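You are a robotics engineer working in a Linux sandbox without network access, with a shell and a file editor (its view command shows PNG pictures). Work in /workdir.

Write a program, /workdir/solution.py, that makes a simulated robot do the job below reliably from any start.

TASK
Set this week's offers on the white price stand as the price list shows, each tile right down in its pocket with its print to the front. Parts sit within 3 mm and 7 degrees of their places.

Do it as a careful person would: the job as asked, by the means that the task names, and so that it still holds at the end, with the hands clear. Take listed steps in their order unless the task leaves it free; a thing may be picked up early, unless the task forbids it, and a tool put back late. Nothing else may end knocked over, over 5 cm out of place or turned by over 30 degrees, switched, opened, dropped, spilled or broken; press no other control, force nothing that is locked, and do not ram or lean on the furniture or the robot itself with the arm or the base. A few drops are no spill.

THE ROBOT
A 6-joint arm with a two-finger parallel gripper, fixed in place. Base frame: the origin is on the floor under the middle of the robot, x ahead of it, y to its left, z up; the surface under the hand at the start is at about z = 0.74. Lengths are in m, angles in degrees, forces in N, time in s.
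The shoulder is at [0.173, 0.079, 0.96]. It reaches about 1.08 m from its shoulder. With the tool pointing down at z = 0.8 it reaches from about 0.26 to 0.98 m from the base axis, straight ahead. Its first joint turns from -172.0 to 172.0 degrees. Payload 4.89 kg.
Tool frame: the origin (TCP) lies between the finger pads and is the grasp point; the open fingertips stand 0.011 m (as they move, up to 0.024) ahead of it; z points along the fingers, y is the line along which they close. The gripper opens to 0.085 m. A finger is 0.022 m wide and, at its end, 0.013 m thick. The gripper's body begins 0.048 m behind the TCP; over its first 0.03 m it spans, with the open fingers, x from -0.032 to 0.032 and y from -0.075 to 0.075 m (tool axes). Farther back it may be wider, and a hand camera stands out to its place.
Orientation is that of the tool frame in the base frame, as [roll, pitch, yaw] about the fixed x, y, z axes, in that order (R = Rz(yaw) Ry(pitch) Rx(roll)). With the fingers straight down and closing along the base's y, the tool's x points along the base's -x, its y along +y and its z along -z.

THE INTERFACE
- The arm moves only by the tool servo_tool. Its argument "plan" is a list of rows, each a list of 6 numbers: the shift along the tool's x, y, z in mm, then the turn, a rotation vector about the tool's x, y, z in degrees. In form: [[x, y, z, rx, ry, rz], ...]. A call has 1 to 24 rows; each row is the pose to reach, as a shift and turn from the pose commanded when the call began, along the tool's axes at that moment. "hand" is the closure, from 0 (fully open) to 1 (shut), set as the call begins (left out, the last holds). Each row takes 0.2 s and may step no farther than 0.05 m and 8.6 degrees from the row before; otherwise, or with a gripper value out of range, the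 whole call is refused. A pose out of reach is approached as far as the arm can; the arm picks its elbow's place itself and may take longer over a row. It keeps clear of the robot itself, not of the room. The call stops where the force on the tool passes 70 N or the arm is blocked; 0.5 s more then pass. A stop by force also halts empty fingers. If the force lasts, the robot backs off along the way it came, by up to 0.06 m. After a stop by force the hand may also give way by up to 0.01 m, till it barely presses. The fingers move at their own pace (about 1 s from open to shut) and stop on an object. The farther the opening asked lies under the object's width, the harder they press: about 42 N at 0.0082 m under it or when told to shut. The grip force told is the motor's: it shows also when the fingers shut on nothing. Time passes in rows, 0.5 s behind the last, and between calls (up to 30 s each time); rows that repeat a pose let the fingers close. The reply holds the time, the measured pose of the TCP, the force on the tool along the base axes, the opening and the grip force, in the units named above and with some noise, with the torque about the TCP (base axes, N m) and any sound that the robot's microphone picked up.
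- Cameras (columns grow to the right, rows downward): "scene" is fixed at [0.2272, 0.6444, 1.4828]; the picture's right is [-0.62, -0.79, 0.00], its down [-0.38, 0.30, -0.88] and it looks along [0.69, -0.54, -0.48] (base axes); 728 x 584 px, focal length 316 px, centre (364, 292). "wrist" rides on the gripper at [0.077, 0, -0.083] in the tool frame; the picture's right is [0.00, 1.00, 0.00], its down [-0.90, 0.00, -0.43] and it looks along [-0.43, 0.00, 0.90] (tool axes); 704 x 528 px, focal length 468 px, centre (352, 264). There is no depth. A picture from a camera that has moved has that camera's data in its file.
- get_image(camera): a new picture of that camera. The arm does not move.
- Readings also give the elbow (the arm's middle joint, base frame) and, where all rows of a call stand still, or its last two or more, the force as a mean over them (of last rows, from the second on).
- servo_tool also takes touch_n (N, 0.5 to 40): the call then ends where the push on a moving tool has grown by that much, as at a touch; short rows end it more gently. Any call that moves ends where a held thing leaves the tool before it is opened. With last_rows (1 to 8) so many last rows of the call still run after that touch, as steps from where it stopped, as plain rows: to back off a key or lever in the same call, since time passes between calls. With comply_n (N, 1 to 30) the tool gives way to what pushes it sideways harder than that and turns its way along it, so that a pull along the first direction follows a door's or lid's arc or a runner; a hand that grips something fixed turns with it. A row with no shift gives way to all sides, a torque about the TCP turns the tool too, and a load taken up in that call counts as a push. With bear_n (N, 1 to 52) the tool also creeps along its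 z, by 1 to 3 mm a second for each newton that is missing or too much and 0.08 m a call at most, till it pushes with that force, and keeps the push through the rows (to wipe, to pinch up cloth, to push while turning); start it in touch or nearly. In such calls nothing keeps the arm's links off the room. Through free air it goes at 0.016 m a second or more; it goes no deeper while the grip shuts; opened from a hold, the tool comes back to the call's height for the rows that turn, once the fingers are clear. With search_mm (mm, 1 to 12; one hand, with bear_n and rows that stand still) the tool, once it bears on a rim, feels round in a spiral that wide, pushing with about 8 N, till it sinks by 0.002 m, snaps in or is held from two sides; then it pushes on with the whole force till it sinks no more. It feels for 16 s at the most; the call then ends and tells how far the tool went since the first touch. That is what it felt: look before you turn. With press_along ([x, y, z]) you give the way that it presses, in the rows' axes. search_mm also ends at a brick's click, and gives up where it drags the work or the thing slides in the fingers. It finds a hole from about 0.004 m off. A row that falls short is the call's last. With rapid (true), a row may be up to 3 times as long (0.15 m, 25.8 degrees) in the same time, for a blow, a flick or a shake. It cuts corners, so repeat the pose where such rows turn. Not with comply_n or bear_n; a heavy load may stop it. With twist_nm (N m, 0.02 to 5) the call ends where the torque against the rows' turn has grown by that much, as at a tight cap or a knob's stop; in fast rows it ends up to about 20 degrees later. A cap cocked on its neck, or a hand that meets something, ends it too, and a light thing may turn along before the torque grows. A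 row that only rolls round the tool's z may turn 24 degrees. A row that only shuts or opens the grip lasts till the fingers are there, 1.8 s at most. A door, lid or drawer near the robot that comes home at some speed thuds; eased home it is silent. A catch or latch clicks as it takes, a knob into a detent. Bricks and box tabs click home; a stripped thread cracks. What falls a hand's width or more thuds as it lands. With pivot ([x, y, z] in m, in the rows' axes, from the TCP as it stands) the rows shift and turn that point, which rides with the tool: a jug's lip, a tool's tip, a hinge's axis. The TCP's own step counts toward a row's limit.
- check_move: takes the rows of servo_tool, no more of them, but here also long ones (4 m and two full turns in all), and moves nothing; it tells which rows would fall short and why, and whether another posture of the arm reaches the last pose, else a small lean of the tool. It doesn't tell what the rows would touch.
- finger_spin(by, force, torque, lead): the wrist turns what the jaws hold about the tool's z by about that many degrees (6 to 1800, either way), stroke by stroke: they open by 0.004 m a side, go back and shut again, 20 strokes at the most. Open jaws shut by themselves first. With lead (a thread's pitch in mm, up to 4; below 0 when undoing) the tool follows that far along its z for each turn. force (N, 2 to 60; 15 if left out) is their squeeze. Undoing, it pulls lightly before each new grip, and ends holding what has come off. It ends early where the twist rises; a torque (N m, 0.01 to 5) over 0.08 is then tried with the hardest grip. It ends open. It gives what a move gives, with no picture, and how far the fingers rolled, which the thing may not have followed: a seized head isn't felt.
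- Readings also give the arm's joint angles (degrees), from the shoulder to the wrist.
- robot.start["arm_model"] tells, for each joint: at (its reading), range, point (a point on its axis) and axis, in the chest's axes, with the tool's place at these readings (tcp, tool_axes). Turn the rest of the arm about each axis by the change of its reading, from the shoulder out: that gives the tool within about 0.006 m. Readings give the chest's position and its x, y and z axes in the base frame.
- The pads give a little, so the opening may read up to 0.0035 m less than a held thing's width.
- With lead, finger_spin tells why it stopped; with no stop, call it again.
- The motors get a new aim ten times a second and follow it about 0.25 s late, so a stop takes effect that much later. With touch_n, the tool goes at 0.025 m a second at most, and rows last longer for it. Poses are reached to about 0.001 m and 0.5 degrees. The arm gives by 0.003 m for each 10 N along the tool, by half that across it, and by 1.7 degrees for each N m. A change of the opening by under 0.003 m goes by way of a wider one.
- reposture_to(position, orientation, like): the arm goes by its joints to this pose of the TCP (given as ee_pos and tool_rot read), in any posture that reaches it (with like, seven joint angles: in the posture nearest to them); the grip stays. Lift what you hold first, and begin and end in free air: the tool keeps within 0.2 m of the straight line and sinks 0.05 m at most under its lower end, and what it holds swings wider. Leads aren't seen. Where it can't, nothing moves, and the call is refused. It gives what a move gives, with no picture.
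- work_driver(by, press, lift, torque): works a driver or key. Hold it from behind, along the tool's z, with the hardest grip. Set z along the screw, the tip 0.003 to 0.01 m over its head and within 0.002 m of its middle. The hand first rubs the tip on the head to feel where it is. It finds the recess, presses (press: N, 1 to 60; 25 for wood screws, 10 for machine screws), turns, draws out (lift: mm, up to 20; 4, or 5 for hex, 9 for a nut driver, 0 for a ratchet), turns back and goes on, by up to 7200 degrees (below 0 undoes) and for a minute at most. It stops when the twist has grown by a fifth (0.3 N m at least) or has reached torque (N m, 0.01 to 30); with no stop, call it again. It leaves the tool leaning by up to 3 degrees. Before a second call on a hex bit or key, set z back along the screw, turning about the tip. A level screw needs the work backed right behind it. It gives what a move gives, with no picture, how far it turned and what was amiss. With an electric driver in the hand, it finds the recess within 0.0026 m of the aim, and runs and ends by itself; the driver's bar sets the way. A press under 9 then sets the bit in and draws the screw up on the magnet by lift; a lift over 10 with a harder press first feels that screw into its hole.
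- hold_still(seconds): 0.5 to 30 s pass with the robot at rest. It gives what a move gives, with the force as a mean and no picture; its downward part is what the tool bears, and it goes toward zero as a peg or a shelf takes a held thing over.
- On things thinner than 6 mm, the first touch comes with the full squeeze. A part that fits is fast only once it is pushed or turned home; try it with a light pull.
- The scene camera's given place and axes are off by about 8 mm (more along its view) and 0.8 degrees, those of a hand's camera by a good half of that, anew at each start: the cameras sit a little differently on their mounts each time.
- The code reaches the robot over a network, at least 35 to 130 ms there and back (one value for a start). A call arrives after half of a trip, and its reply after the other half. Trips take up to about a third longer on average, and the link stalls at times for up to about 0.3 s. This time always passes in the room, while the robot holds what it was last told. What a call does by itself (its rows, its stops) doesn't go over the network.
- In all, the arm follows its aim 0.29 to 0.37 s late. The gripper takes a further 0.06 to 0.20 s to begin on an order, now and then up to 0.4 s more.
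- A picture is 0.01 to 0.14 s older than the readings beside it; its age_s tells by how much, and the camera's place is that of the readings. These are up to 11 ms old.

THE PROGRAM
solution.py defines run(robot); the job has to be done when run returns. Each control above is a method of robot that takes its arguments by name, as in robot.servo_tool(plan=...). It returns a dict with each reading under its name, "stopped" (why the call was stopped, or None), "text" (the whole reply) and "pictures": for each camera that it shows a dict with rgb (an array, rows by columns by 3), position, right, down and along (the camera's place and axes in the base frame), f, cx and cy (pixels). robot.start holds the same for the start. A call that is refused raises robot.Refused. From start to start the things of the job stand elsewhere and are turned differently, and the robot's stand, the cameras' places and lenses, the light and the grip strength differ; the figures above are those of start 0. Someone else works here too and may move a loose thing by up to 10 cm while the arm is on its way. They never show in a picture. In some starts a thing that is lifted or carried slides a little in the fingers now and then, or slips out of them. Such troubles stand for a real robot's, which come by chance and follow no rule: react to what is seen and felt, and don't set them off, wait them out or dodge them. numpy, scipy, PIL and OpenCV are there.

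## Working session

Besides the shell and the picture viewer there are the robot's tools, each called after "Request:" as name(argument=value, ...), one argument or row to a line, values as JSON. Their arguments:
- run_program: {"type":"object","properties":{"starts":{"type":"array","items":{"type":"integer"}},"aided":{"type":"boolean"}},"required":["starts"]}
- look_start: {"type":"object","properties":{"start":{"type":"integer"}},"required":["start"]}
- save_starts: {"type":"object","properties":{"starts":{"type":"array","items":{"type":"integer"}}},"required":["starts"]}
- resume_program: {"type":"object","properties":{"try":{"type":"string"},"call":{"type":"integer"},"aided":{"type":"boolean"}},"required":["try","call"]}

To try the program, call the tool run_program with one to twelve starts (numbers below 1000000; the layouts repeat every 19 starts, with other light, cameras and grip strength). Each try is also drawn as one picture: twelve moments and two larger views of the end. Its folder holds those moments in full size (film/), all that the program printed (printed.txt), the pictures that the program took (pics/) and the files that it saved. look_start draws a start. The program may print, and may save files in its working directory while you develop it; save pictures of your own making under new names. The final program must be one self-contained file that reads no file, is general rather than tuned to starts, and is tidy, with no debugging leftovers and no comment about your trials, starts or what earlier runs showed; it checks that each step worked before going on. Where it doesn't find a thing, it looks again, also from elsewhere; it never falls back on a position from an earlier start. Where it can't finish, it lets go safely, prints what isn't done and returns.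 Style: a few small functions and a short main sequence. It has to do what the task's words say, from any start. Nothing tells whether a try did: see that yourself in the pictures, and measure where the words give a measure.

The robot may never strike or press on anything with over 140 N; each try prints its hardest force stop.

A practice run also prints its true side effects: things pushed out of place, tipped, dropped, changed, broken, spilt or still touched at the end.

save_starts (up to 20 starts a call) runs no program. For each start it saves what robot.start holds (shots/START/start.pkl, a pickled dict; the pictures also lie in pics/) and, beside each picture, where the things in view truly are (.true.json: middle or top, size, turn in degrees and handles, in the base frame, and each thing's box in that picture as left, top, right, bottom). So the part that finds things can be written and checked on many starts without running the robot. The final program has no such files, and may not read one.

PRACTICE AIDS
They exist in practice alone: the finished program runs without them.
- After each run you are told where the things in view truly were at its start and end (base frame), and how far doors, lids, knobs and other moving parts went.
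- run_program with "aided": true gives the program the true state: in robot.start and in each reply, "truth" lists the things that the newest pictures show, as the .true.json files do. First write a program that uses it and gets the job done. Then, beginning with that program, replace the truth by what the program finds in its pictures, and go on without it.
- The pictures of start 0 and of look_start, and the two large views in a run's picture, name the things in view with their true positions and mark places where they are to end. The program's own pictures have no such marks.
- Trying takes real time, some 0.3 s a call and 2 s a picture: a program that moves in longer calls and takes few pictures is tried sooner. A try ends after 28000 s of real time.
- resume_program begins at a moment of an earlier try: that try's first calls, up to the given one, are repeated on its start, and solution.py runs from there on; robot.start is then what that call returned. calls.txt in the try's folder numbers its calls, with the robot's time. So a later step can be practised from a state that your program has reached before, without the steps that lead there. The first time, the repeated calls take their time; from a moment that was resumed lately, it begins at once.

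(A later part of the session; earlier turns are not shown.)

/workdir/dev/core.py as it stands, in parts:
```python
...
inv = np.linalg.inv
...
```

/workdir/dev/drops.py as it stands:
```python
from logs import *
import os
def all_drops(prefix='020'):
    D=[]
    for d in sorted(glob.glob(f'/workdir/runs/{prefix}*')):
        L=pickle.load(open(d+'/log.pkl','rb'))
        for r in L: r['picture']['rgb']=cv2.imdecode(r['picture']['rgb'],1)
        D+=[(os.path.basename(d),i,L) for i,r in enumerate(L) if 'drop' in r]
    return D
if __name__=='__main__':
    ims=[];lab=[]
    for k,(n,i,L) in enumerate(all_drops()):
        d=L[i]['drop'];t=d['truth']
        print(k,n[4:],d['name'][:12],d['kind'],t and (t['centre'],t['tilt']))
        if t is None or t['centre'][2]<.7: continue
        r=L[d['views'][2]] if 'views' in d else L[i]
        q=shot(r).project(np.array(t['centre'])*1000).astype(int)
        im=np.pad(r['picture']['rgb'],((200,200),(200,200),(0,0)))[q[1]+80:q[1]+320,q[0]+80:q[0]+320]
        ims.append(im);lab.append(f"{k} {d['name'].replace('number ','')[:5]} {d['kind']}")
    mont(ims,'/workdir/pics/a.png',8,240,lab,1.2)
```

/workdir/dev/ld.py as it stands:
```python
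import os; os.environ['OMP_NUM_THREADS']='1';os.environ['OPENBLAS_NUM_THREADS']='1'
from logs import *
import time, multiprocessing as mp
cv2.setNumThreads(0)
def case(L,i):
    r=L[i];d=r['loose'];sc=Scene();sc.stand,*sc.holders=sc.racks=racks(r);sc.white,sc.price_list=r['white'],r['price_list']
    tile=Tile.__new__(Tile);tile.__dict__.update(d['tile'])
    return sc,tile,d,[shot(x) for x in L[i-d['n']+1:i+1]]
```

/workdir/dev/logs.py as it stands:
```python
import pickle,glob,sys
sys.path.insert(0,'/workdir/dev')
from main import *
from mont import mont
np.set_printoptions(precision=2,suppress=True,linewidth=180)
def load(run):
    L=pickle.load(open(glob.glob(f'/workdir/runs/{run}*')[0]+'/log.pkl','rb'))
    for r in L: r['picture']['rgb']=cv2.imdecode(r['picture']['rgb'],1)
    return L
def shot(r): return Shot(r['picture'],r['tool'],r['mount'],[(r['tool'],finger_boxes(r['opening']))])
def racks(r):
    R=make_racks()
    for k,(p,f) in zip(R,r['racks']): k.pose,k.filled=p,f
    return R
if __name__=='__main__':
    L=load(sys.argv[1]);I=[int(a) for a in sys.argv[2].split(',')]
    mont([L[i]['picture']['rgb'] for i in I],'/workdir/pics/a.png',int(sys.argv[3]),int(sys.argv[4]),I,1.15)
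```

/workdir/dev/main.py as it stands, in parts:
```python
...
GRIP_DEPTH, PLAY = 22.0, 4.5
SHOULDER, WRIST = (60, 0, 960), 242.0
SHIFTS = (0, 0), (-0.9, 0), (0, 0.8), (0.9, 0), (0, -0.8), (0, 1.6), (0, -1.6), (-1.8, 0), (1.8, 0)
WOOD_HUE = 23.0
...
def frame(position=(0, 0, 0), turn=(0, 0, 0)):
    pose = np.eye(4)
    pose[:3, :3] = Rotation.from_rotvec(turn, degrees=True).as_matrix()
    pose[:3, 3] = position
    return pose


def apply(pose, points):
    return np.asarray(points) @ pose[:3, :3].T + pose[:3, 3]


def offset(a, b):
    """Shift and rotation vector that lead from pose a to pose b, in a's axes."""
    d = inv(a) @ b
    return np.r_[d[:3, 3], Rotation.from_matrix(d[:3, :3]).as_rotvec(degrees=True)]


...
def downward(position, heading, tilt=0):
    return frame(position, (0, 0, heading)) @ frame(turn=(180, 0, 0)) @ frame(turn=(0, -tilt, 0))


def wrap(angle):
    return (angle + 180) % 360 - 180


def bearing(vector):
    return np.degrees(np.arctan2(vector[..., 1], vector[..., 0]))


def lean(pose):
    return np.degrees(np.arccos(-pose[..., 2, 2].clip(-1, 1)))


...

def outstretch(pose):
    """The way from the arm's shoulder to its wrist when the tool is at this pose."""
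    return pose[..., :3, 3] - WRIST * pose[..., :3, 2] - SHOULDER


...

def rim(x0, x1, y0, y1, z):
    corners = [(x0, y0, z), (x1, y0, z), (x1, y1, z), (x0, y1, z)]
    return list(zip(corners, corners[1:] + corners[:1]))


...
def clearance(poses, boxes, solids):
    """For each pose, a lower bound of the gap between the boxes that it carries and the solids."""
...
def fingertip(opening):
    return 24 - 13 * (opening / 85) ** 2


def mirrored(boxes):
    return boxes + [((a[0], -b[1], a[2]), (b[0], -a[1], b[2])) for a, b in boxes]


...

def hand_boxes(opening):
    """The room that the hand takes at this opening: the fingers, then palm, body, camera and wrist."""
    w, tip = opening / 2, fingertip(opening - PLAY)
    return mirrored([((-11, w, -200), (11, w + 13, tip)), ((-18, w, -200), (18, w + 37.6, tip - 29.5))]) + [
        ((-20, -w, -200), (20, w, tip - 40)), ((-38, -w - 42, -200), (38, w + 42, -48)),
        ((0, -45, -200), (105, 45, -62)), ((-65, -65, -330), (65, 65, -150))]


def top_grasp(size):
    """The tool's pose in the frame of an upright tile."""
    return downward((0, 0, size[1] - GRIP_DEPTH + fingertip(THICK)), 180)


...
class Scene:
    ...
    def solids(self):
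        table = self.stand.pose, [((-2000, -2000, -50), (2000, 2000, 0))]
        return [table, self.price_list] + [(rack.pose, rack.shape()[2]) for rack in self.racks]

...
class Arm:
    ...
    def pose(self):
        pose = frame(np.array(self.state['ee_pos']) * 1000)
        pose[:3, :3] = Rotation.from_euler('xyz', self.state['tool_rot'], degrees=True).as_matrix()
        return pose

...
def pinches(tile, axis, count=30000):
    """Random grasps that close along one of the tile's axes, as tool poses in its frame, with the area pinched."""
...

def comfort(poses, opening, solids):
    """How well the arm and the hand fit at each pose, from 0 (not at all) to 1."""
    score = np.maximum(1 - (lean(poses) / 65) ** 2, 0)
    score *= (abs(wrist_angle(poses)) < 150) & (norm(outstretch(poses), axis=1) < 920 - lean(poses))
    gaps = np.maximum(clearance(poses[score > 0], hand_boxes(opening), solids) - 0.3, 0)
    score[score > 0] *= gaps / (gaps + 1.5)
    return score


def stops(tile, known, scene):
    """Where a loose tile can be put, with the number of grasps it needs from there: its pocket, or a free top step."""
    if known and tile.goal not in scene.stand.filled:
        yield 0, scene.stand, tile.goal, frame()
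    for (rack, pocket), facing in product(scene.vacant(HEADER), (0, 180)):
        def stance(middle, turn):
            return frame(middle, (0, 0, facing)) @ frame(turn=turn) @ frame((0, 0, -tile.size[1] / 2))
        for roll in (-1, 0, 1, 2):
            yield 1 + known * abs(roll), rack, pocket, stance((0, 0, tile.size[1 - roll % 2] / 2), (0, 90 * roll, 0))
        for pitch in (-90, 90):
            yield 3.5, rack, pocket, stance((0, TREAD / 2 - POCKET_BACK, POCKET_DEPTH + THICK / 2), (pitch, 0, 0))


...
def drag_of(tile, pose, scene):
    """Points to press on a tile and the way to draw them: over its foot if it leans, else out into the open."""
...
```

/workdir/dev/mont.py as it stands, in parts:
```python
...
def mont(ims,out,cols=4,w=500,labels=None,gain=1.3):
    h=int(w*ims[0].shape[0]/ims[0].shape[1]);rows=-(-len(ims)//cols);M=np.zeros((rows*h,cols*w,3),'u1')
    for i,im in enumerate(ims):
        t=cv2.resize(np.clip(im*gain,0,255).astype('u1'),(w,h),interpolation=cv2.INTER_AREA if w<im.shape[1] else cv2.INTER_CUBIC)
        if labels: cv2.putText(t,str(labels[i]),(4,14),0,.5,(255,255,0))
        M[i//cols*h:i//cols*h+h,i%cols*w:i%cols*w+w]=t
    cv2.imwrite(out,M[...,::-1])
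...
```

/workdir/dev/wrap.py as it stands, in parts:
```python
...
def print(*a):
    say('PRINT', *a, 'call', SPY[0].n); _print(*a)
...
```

View /workdir/pics/a.png

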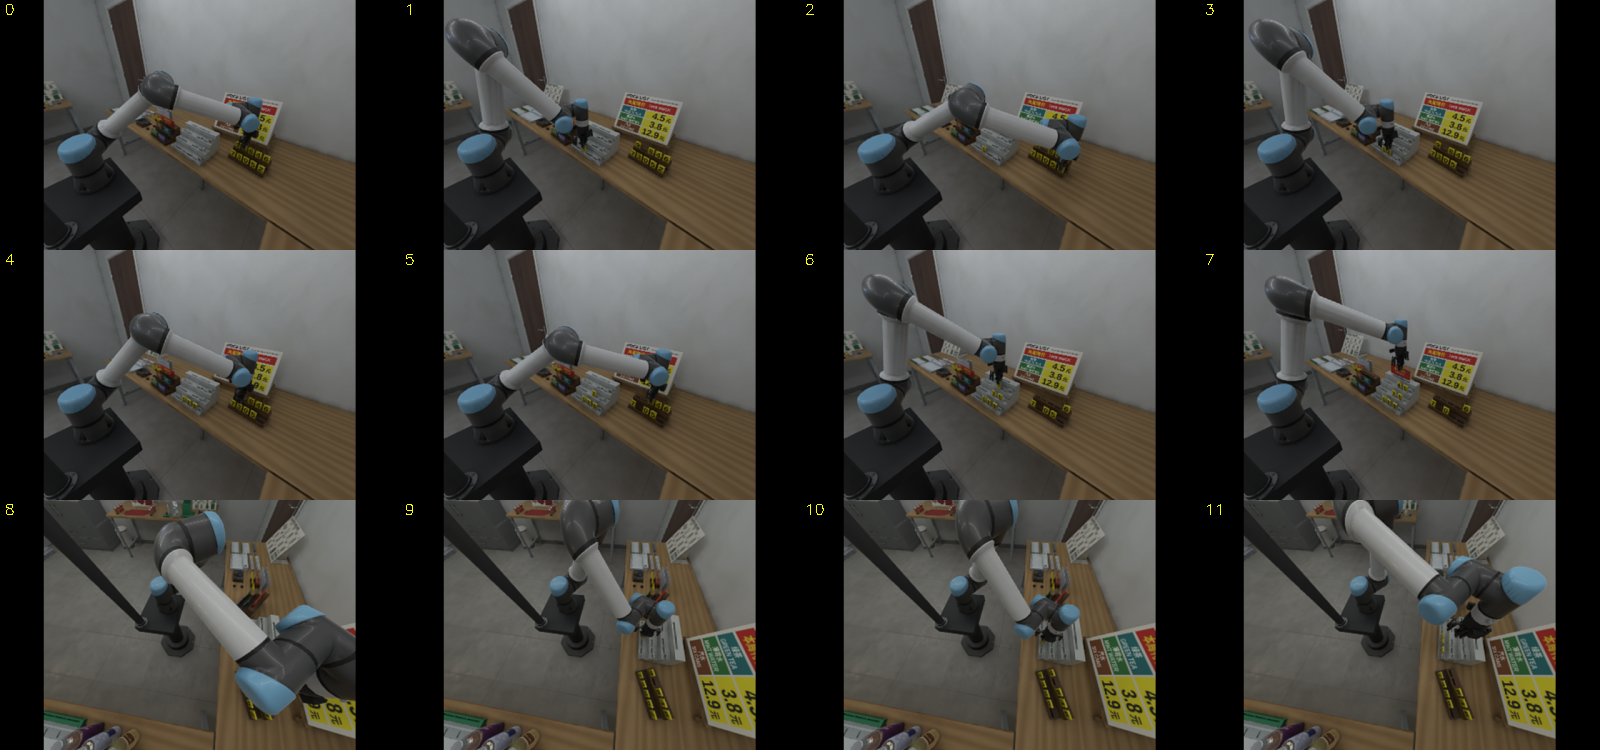

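```bash
cd /workdir/dev; python3 - <<'EOF'
s=open('main.py').read()
def rep(a,b,c=1):
    global s
    assert s.count(a)==c,(s.count(a),a)
    s=s.replace(a,b)
def cut(a,b,new=''):
    global s
    assert s.count(a)==1,(s.count(a),a)
    i=s.index(a);j=s.index(b,i) if b else len(s)
    s=s[:i]+new+s[j:]
rep("SHOULDER, WRIST = (60, 0, 960), 242.0\n","SHOULDER, REACH = (60, 0, 960), 805.0\n")
cut('def outstretch(','def rim(','''def forearm(pose):
    """The pose of the forearm's end, with y along its joint, when the tool is at this pose."""
    wrist = pose[..., :3, 3] - 242 * pose[..., :3, 2]
    out = (wrist - SHOULDER)[..., :2]
    swing = bearing(out) - np.degrees(np.arcsin(134 / np.maximum(norm(out, axis=-1), 135)))
    end = pose.copy()
    end[..., :3, :3] = Rotation.from_rotvec(np.multiply.outer(swing, (0, 0, 1)), degrees=True).as_matrix()
    link = np.cross(end[..., :3, 1], pose[..., :3, 2])
    end[..., :3, 3] = wrist + 100 * link / norm(link, axis=-1, keepdims=True) - 134 * end[..., :3, 1]
    return end


def wrist_angle(pose):
    """The angle of the arm's last joint when the tool is at this pose."""
    return wrap(90 - bearing((inv(pose) @ forearm(pose))[..., 1]))


''')
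cut('def hand_boxes(','def top_grasp(','''def hand_boxes(opening):
    """The room that the hand takes at this opening: the fingers, then palm, body, knuckles, camera and wrist."""
    w, tip = opening / 2, fingertip(opening - PLAY)
    return mirrored([((-11, w, -200), (11, w + 13, tip)), ((-18, w, -200), (18, w + 37.6, tip - 29.5))]) + [
        ((-20, -w, -200), (20, w, tip - 40)), ((-38, -38, -200), (38, 38, -48)), ((-18, -66, -200), (18, 66, -54)),
        ((-60, -25, -200), (102, 25, -72)), ((-60, -60, -310), (60, 60, -150))]


''')
cut('def comfort(','def stops(','''def comfort(poses, opening, solids):
    """How well the arm and the hand fit at each pose, from 0 (not at all) to 1."""
    ends, score = forearm(poses), np.maximum(1 - (lean(poses) / 65) ** 2, 0)
    score *= (abs(wrist_angle(poses)) < 150) & (norm(ends[:, :3, 3] - SHOULDER, axis=1) < REACH)
    for frames, boxes in (poses, hand_boxes(opening)), (ends, [((-65, -65, -65), (65, 195, 65))]):
        gaps = np.maximum(clearance(frames[score > 0], boxes, solids) - 0.3, 0)
        score[score > 0] *= gaps / (gaps + 1.5)
    return score


''')
open('main.py','w').write(s)
EOF
python3 - <<'EOF'
import sys; sys.path.insert(0,'/workdir/dev')
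from logs import *
for s in (0,2,3):
    st=pickle.load(open(f'/workdir/shots/{s}/start.pkl','rb'))
    T=frame(np.array(st['ee_pos'])*1000);T[:3,:3]=Rotation.from_euler('xyz',st['tool_rot'],degrees=True).as_matrix()
    print(wrist_angle(T),st['joint angles'][-1],forearm(T)[:3,3],st['arm_model']['point'][4])
EOF
python3 t25.py; timeout 500 python3 t20.py 0,10,16,17,20,23,27,28,32,34,37,40,41,42,43,45
```

```text
-55.210493419758336 -55.2 [ 289.5  -330.33 1294.1 ] [0.2952, -0.3262, 0.3342]
-96.87826197293083 -96.9 [  21.04 -322.97 1316.8 ] [0.028, -0.3237, 0.357]
-44.894074748856355 -44.8 [ 329.75 -267.81 1344.1 ] [0.3346, -0.2628, 0.384]
022_start8 19 -0.000 -0.055 True | w8 22>4 goal
022_start8 88 -1.000 -1.000 True STUCK
022_start8 97 -1.000 -1.000 True STUCK
022_start8 130 -0.000 0.000 True | w8 41>49 up0 | w8 55>35 goal
021_start0 55 -1.000 1.000 True STUCK
022_start13 69 0.178 -0.178 True | w8 10>0 goal
0 number one tilt 90 | w34 a60 46>44 up1 | w8 a484 0>0 goal t9
10 six cans n tilt 36 NONE t5
16 mint water tilt 60 NONE t7
17 number one tilt 41 | w34 a172 14>39 goal t7
20 number fiv tilt 18 | w56 a132 34>0 flat | w34 a36 26>64 up1 | w8 a484 0>0 goal t13
23 number one tilt 90 | w34 a40 43>47 up1 | w8 a484 1>1 goal t10
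27 six cans n tilt 90 NONE t4
28 green tea  tilt 90 | w56 a84 23>38 up0 | w8 a548 45>45 up1 | w8 a484 0>0 goal t9
32 six cans n tilt 39 NONE t4
34 number one tilt 90 | w56 a132 0>1 flat | w34 a44 39>51 goal t10
37 number fiv tilt 74 | w34 a132 42>50 up-1 | w8 a272 39>51 up0 | w8 a108 51>39 goal t13
40 number one tilt 90 | w56 a132 0>0 flat | w34 a44 38>52 goal t11
41 number nin tilt 90 NONE t6
42 number eig tilt 39 | w34 a204 3>43 up-1 | w8 a308 40>50 up0 | w8 a132 52>38 goal t15
43 number fiv tilt 43 | w56 a176 26>1 flat | w34 a40 48>42 goal t11
45 green tea  tilt 39 NONE t5
```

```bash
cd /workdir/dev; cat > t26.py <<'EOF'
from ld import *
ims=[]
for run,i in [('022_start8',88),('022_start8',97),('021_start0',55)]:
    L=load(run);sc,tile,d,shots=case(L,i);pose=d['pose'];ims.append(L[i-3]['picture']['rgb'])
    points,way=drag_of(tile,pose,sc)
    along = frame(turn=(0, 0, bearing(way)))
    options = list(product(points, ((0, 0), (0, 30), (0, -30), (30, 0), (-30, 0)), range(0, 360, 30)))
    starts = np.array([frame(point) @ along @ frame(turn=(*tilt, 0)) @ downward((8, 0, fingertip(0)), heading) for point, tilt, heading in options])
    a=comfort(starts,0,sc.solids());b=comfort(frame(way)@starts,0,sc.solids())
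    print(offset(sc.stand.pose,sc.holders[0].pose),offset(sc.stand.pose,pose@frame((0,0,28))),apply(inv(sc.stand.pose),sc.stand.pose[:3,3]+way),(a>0).sum(),(b>0).sum(),(a*b>0).sum())
    for k,bx in enumerate(hand_boxes(0)): print(k,(clearance(starts,[bx],sc.solids())>.3).sum(),end=' | ')
    print((clearance(forearm(starts),[((-65, -65, -65), (65, 195, 65))],sc.solids())>0).sum(),len(starts))
mont(ims,'/workdir/pics/a.png',3,500,range(3),1.0)
EOF
python3 t26.py
```

```text
[321.41 -20.25   0.     0.     0.     5.82] [176.92 -17.06   4.06 -89.98  -3.12   3.28] [  1.81 -34.95   0.  ] 0 9 0
0 142 | 1 67 | 2 142 | 3 67 | 4 178 | 5 28 | 6 58 | 7 102 | 8 228 | 300 300
[320.7  -20.58   0.     0.     0.     5.87] [ 176.48  -17.41    4.05   -4.97  125.36 -125.24] [  1.83 -34.95   0.  ] 0 11 0
0 141 | 1 61 | 2 141 | 3 61 | 4 176 | 5 28 | 6 60 | 7 111 | 8 228 | 300 300
[341.57 -39.6    0.     0.     0.    -9.02] [192.17 -19.45   4.24  50.99 -92.3  -92.75] [ 2.88 34.88  0.  ] 4 1 0
0 162 | 1 136 | 2 162 | 3 136 | 4 208 | 5 60 | 6 86 | 7 116 | 8 192 | 300 300
```

View /workdir/pics/a.png

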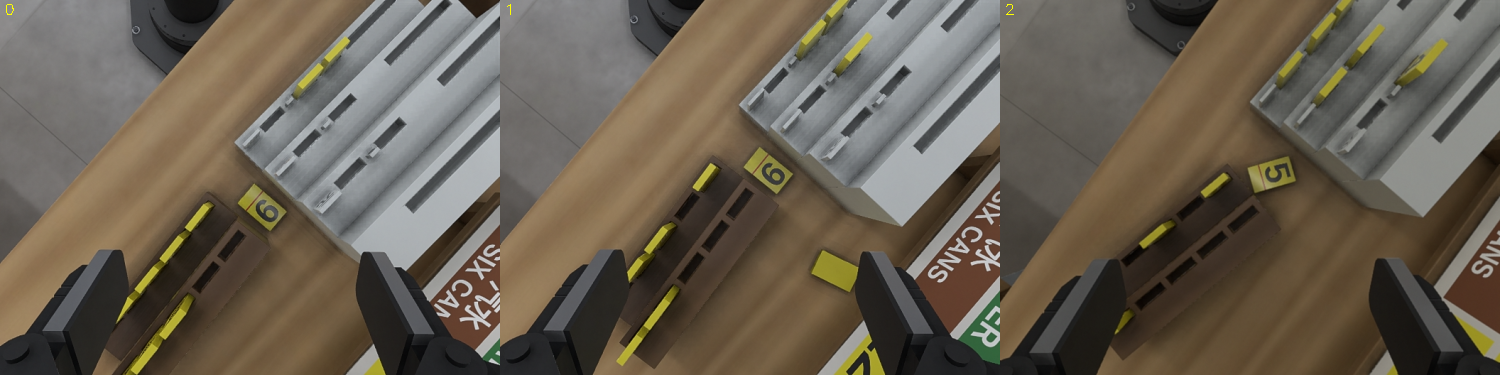

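```bash
cd /workdir/dev; cat > t27.py <<'EOF'
from ld import *
for run,i in [('022_start8',88),('021_start0',55)]:
    L=load(run);sc,tile,d,shots=case(L,i);pose=d['pose'];so=sc.solids()
    for axis,width in ((0,34),(2,56)):
        g,area=pinches(tile,axis);P=pose@g;ok=(area>24)&(lean(P)<60);P=P[ok]
        C=np.array([clearance(P,[b],so) for b in hand_boxes(width+PLAY)]);j=C.min(0).argmax()
        print(run,width,ok.sum(),C[:,j].round(1),lean(P[j]).round(),offset(sc.stand.pose,P[j]),wrist_angle(P[j]).round(),(C.min(0)>.3).sum())
EOF
python3 t27.py
```

```text
022_start8 34 9735 [ 1.3 -0.1 -0.  -0.   7.8 -0.  -0.   5.2 22.1] 0.0 [ 177.81  -29.01   24.07  131.66 -122.63   -0.12] -49.0 0
022_start8 56 9688 [ 3.3 13.5  3.2  6.5  7.2 -0.1  6.7 -0.1 19.6] 0.0 [172.87 -17.34  21.62 179.87   6.39   0.04] -138.0 0
021_start0 34 9870 [ 6.2 10.4  3.6 -0.1  0.6  7.  14.4  0.5 27.5] 0.0 [ 199.64  -24.38   28.36 -172.46   50.28   -0.03] -102.0 0
021_start0 56 9637 [-0.1 -0.1  1.7 -0.1 -0.  -0.  -0.1  9.2 18.6] 0.0 [ 195.62  -14.08   20.02 -157.73  -86.52    0.01] 169.0 0
```

```bash
cd /workdir; ls; ls dev; wc -l dev/main.py; sed -n 1,330p dev/main.py
```

```text
dev
pics
runs
shots
solution.py
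start0
summ.py
aided1.py
aided2.py
base.py
core.py
drops.py
exp1.py
exp2.py
exp3.py
geo.py
ld.py
logs.py
main.py
main_v1.py
main_v2.py
main_v3.py
mk.sh
mk_holds.py
mont.py
poses.pkl
rec.py
rect.py
rs.py
say.py
st.py
t1.py
t10.py
t11.py
t12.py
t13.py
t14.py
t15.py
t16.py
t17.py
t18.py
t19.py
t2.py
t20.py
t21.py
t22.py
t23.py
t24.py
t25.py
t26.py
t27.py
t3.py
t4.py
t5.py
t6.py
t7.py
t8.py
t9.py
wrap.py
1012 dev/main.py
"""Sets the offers of the price list on the white stand. Lengths are in mm, angles in degrees.

Racks and tiles have frames with x to the right as seen from the front, y to the back and z up.
"""
from contextlib import suppress
from itertools import product

import cv2
import numpy as np
from numpy.linalg import inv, norm
from scipy import fft, ndimage
from scipy.optimize import differential_evolution, least_squares, linear_sum_assignment
from scipy.spatial.transform import Rotation

TABLE_Z, CLEAR_Z = 740.0, 965.0
TREAD, RISE, FIRST_RISE = 50.0, 42.0, 26.0
POCKET_BACK, POCKET_DEPTH, THICK = 14.0, 14.0, 8.0
DIGIT, PLATE, HEADER = (34.0, 56.0), (96.0, 56.0), (170.0, 66.0)
GRIP_DEPTH, PLAY = 22.0, 4.5
SHOULDER, REACH = (60, 0, 960), 805.0
SHIFTS = (0, 0), (-0.9, 0), (0, 0.8), (0.9, 0), (0, -0.8), (0, 1.6), (0, -1.6), (-1.8, 0), (1.8, 0)
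WOOD_HUE = 23.0


class Trouble(Exception):
    """A step did not work."""


class Stuck(Trouble):
    """A step did not work, and trying it again at once would not help."""


# Geometry

def frame(position=(0, 0, 0), turn=(0, 0, 0)):
    pose = np.eye(4)
    pose[:3, :3] = Rotation.from_rotvec(turn, degrees=True).as_matrix()
    pose[:3, 3] = position
    return pose


def apply(pose, points):
    return np.asarray(points) @ pose[:3, :3].T + pose[:3, 3]


def offset(a, b):
    """Shift and rotation vector that lead from pose a to pose b, in a's axes."""
    d = inv(a) @ b
    return np.r_[d[:3, 3], Rotation.from_matrix(d[:3, :3]).as_rotvec(degrees=True)]


def near(a, b, shift, turn):
    way = offset(a, b)
    return abs(way[:3]).max() < shift and norm(way[3:]) < turn


def raised(pose, by):
    return frame((0, 0, by)) @ pose


def downward(position, heading, tilt=0):
    return frame(position, (0, 0, heading)) @ frame(turn=(180, 0, 0)) @ frame(turn=(0, -tilt, 0))


def wrap(angle):
    return (angle + 180) % 360 - 180


def bearing(vector):
    return np.degrees(np.arctan2(vector[..., 1], vector[..., 0]))


def lean(pose):
    return np.degrees(np.arccos(-pose[..., 2, 2].clip(-1, 1)))


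def plumb(pose):
    """The tool's pose turned the shortest way to point down."""
    return downward(pose[:3, 3], bearing(pose[:2, 0] + (-pose[1, 1], pose[0, 1])))


def forearm(pose):
    """The pose of the forearm's end, with y along its joint, when the tool is at this pose."""
    wrist = pose[..., :3, 3] - 242 * pose[..., :3, 2]
    out = (wrist - SHOULDER)[..., :2]
    swing = bearing(out) - np.degrees(np.arcsin(134 / np.maximum(norm(out, axis=-1), 135)))
    end = pose.copy()
    end[..., :3, :3] = Rotation.from_rotvec(np.multiply.outer(swing, (0, 0, 1)), degrees=True).as_matrix()
    link = np.cross(end[..., :3, 1], pose[..., :3, 2])
    end[..., :3, 3] = wrist + 100 * link / norm(link, axis=-1, keepdims=True) - 134 * end[..., :3, 1]
    return end


def wrist_angle(pose):
    """The angle of the arm's last joint when the tool is at this pose."""
    return wrap(90 - bearing((inv(pose) @ forearm(pose))[..., 1]))


def rim(x0, x1, y0, y1, z):
    corners = [(x0, y0, z), (x1, y0, z), (x1, y1, z), (x0, y1, z)]
    return list(zip(corners, corners[1:] + corners[:1]))


def sample(edges, pitch):
    """Points along the edges, with the edges' directions."""
    points, tangents = [], []
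    for a, b in np.array(edges, float):
        length = norm(b - a)
        steps = np.linspace(2, length - 2, max(2, int(length / pitch)))
        points.append(a + np.outer(steps, b - a) / length)
        tangents.append(np.tile((b - a) / length, (len(steps), 1)))
    return np.vstack(points), np.vstack(tangents)


def first_hit(eye, points, solids):
    """The share of the way from the eye to each point that is free. A solid is a pose with a list of boxes."""
    share = np.full(len(points), np.inf)
    for pose, boxes in solids:
        boxes, origin = np.array(boxes, float)[:, None], apply(inv(pose), eye)
        ray = apply(inv(pose), points) - origin + 1e-9
        t0, t1 = (boxes[..., 0, :] + 0.3 - origin) / ray, (boxes[..., 1, :] - 0.3 - origin) / ray
        near, far = np.minimum(t0, t1).max(2), np.maximum(t0, t1).min(2)
        share = np.minimum(share, np.where((near < far) & (far > 0), near, np.inf).min(0))
    return share


def clearance(poses, boxes, solids):
    """For each pose, a lower bound of the gap between the boxes that it carries and the solids."""
    gaps = np.full(len(poses), np.inf)
    middle, half = np.mean(boxes, 1).T, np.ptp(boxes, axis=1).T / 2
    for base, others in solids:
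        turn, shift = np.split((inv(base) @ poses)[:, :3], [3], 2)
        own = turn.swapaxes(1, 2)
        axes = np.hstack([own, own * 0 + np.eye(3), *(np.cross(axis, own) for axis in np.eye(3))])
        at, radius = axes @ (turn @ middle + shift), abs(axes @ turn) @ half
        for low, high in np.array(others, float)[..., None]:
            apart = abs(at - axes @ (low + high) / 2) - radius - abs(axes) @ (high - low) / 2
            gaps = np.minimum(gaps, apart.max(1).min(1))
    return gaps


# Models

def fingertip(opening):
    return 24 - 13 * (opening / 85) ** 2


def mirrored(boxes):
    return boxes + [((a[0], -b[1], a[2]), (b[0], -a[1], b[2])) for a, b in boxes]


def finger_boxes(opening):
    """What the fingers hide from the hand camera."""
    w, tip = opening / 2, fingertip(opening)
    return mirrored([((-12, w, -60), (12, w + 19, tip + 2)), ((-18, w, -60), (18, w + 38, tip - 33)),
                     ((-22, w, -70), (22, 78, tip - 48))])


def hand_boxes(opening):
    """The room that the hand takes at this opening: the fingers, then palm, body, knuckles, camera and wrist."""
    w, tip = opening / 2, fingertip(opening - PLAY)
    return mirrored([((-11, w, -200), (11, w + 13, tip)), ((-18, w, -200), (18, w + 37.6, tip - 29.5))]) + [
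        ((-20, -w, -200), (20, w, tip - 40)), ((-38, -38, -200), (38, 38, -48)), ((-18, -66, -200), (18, 66, -54)),
        ((-60, -25, -200), (102, 25, -72)), ((-60, -60, -310), (60, 60, -150))]


def top_grasp(size):
    """The tool's pose in the frame of an upright tile."""
    return downward((0, 0, size[1] - GRIP_DEPTH + fingertip(THICK)), 180)


def tile_box(size, margin=0):
    x, y = size[0] / 2 + margin, THICK / 2 + margin
    return (-x, -y, -margin), (x, y, size[1] + margin)


def print_grid(size):
    """Points on the part of a tile's front that shows above its pocket."""
    x, z = np.meshgrid(np.arange(2 - size[0] / 2, size[0] / 2 - 2, 0.4), np.arange(size[1] - 2, POCKET_DEPTH + 1, -0.4))
    return np.dstack([x, np.full_like(x, -THICK / 2), z])


class Rack:
    """A stepped block with pockets. A pocket is (step, x, size of its tile)."""

    def __init__(self, name, half_width, steps, pockets, full):
        self.name, self.half_width, self.steps, self.pockets = name, half_width, steps, pockets
        self.filled = set(pockets) if full else set()
        self.pose = None

    def foot(self, pocket):
        step, x, _ = pocket
        return np.array([x, (step - self.steps / 2) * TREAD + POCKET_BACK, FIRST_RISE + step * RISE - POCKET_DEPTH])

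    def seat(self, pocket):
        return self.pose @ frame(self.foot(pocket))

    def shape(self):
        edges, boxes, w = [], [], self.half_width
        for step in range(self.steps):
            y, z, last = (step - self.steps / 2) * TREAD, FIRST_RISE + step * RISE, step == self.steps - 1
            boxes.append(((-w, y, 0), (w, y + TREAD, z)))
            edges += [edge for i, edge in enumerate(rim(-w, w, y, y + TREAD, z)) if i != 2 or last]
            edges += [((x, y, max(0, z - RISE)), (x, y, z)) for x in (-w, w)]
            if last:
                edges += [((x, y + TREAD, 0), (x, y + TREAD, z)) for x in (-w, w)]
            elif self.name == 'stand':  # the fixed decimal point and currency sign
                boxes += [((57, y + 12, z), (67, y + 16, z + 14)), ((115, y + 12, z), (140, y + 16, z + 32))]
        for pocket in self.pockets:
            (x, y, z), (width, height) = self.foot(pocket), pocket[2]
            x0, x1, y0, y1 = x - width / 2, x + width / 2, y - THICK / 2, y + THICK / 2
            if pocket in self.filled:
                boxes.append(((x0, y0, z), (x1, y1, z + height)))
                top = rim(x0, x1, y0, y1, z + height)
                edges += top + [(a, (*a[:2], z + POCKET_DEPTH)) for a, _ in top]
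            elif self.name == 'stand':
                edges += rim(x0 - 1.1, x1 + 1.1, y0 - 1.1, y1 + 1.1, z + POCKET_DEPTH)
        return (*sample(edges, 3), boxes)


def make_racks():
    line = ((-86.5, PLATE), (33.5, DIGIT), (89.5, DIGIT))
    stand = [(3, 0, HEADER), (0, -8.5, DIGIT)] + [(step, x, size) for step in range(3) for x, size in line]
    digits = [(step, x, DIGIT) for step in range(2) for x in range(-90, 91, 45)]
    names = [(2, 0, HEADER)] + [(step, x, PLATE) for step in range(2) for x in (-55, 55)]
    return (Rack('stand', 143.5, 4, stand, False), Rack('digit holder', 116, 2, digits, True),
            Rack('name holder', 114, 3, names, True))


class Tile:
    """A tile with its print as first seen, the pocket where it belongs, and where it is: in a pocket or near a spot."""

    def __init__(self, rack, pocket, shot):
        self.size, self.goal, self.rack, self.pocket, self.spot = pocket[2], None, rack, pocket, None
        self.face = shot.face(rack.seat(pocket), self.size)
        self.colour = shot.colour_along(rack.seat(pocket), self.size[0] / 2 - 3, 0, self.size[1])

    def __str__(self):
        kind = {DIGIT: 'digit', PLATE: 'nameplate', HEADER: 'header'}[self.size]
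        return f'the {kind} for step {self.goal[0] + 1}, {self.goal[1]:+.0f} mm from the middle'

    def enter(self, rack, pocket):
        self.rack, self.pocket = rack, pocket
        rack.filled.add(pocket)

    def leave(self):
        self.rack.filled.discard(self.pocket)
        self.rack, self.pocket, self.spot = None, None, self.rack.seat(self.pocket)[:3, 3]

    def shape(self):
        """The outline as it shows, a little inside the rounded edges."""
        (x0, y0, z0), (x1, y1, z1) = box = tile_box(self.size, -0.2)
        top, bottom = rim(x0, x1, y0, y1, z1), rim(x0, x1, y0, y1, z0)
        return (*sample(top + bottom + [(a[0], b[0]) for a, b in zip(top, bottom)], 2), [box])


class Scene:
    """What is known to stand on the table."""

    def __init__(self):
        self.stand, *self.holders = self.racks = make_racks()
        self.white = self.price_list = None

    def solids(self):
        table = self.stand.pose, [((-2000, -2000, -50), (2000, 2000, 0))]
        return [table, self.price_list] + [(rack.pose, rack.shape()[2]) for rack in self.racks]

    def coloured(self):
        return [self.price_list] + [(rack.seat(p), [tile_box(p[2], 1.5)]) for rack in self.racks for p in rack.filled]

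    def vacant(self, size):
        return [(rack, p) for rack in self.racks for p in rack.pockets if p[2] == size and p not in rack.filled]


# Pictures

def camera_frame(picture):
    pose = frame(np.array(picture['position']) * 1000)
    pose[:3, :3] = Rotation.from_matrix(np.column_stack([picture[k] for k in ('right', 'down', 'along')])).as_matrix()
    return pose


class Shot:
    """A picture of the hand camera, with the tool's pose and the solids that block the view."""

    def __init__(self, picture, tool, mount, blinds):
        self.rgb = cv2.GaussianBlur(picture['rgb'].astype('f4'), (0, 0), 0.6)
        self.f, self.centre = picture['f'], np.array([picture['cx'], picture['cy']]) - 0.5
        self.tool, self.mount, self.blinds = tool, mount, blinds

    @property
    def eye(self):
        return apply(self.tool, self.mount[:3, 3])

    def project(self, points):
        q = apply(inv(self.tool @ self.mount), points)
        return q[..., :2] / np.maximum(q[..., 2:], 1) * self.f + self.centre

    def unproject(self, pixels):
        """The points that the pixels show at a depth of one."""
        return apply(self.tool @ self.mount, np.c_[(pixels - self.centre) / self.f, np.ones(len(pixels))])

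    def sees(self, points, solids=()):
        q = self.project(points)
        inside = (q > 6).all(1) & (q < np.array(self.rgb.shape[1::-1]) - 7).all(1)
        return inside & (first_hit(self.eye, points, [*self.blinds, *solids]) > 1)

    def colours(self, pixels):
        return cv2.remap(self.rgb, pixels.astype('f4'), None, cv2.INTER_CUBIC, borderMode=cv2.BORDER_REPLICATE)

    def colour_along(self, pose, half_width, y, z):
        line = np.linspace((-half_width, y, z), (half_width, y, z), 30)
        return np.median(self.colours(self.project(apply(pose, line[None]))), axis=(0, 1))

    def face(self, pose, size):
        """The printed part of a tile, seen square on."""
        return self.colours(self.project(apply(pose, print_grid(size))))

    def edges(self, pose, shape, radius, solids):
        """Model points, the picture's edges near them, their normals, and how many points should show."""
        points, tangents, boxes = shape
        keep = self.sees(apply(pose, points), [(pose, boxes), *solids])
        points, q = points[keep], self.project(apply(pose, points[keep]))
        if not keep.any():
            return points, q, q, 0
        t = self.project(apply(pose, points + tangents[keep])) - q
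        t /= norm(t, axis=1, keepdims=True) + 1e-9
        n, s = t[:, ::-1] * [1, -1], np.arange(-radius - 1.5, radius + 1.6, 0.5)
        profile = np.mean([self.colours((q + t * k)[:, None] + n[:, None] * s[:, None]) for k in (-1.5, -0.5, 0.5, 1.5)], 0)
        slope, s = norm(profile[:, 2:] - profile[:, :-2], axis=2), s[2:-2]
```

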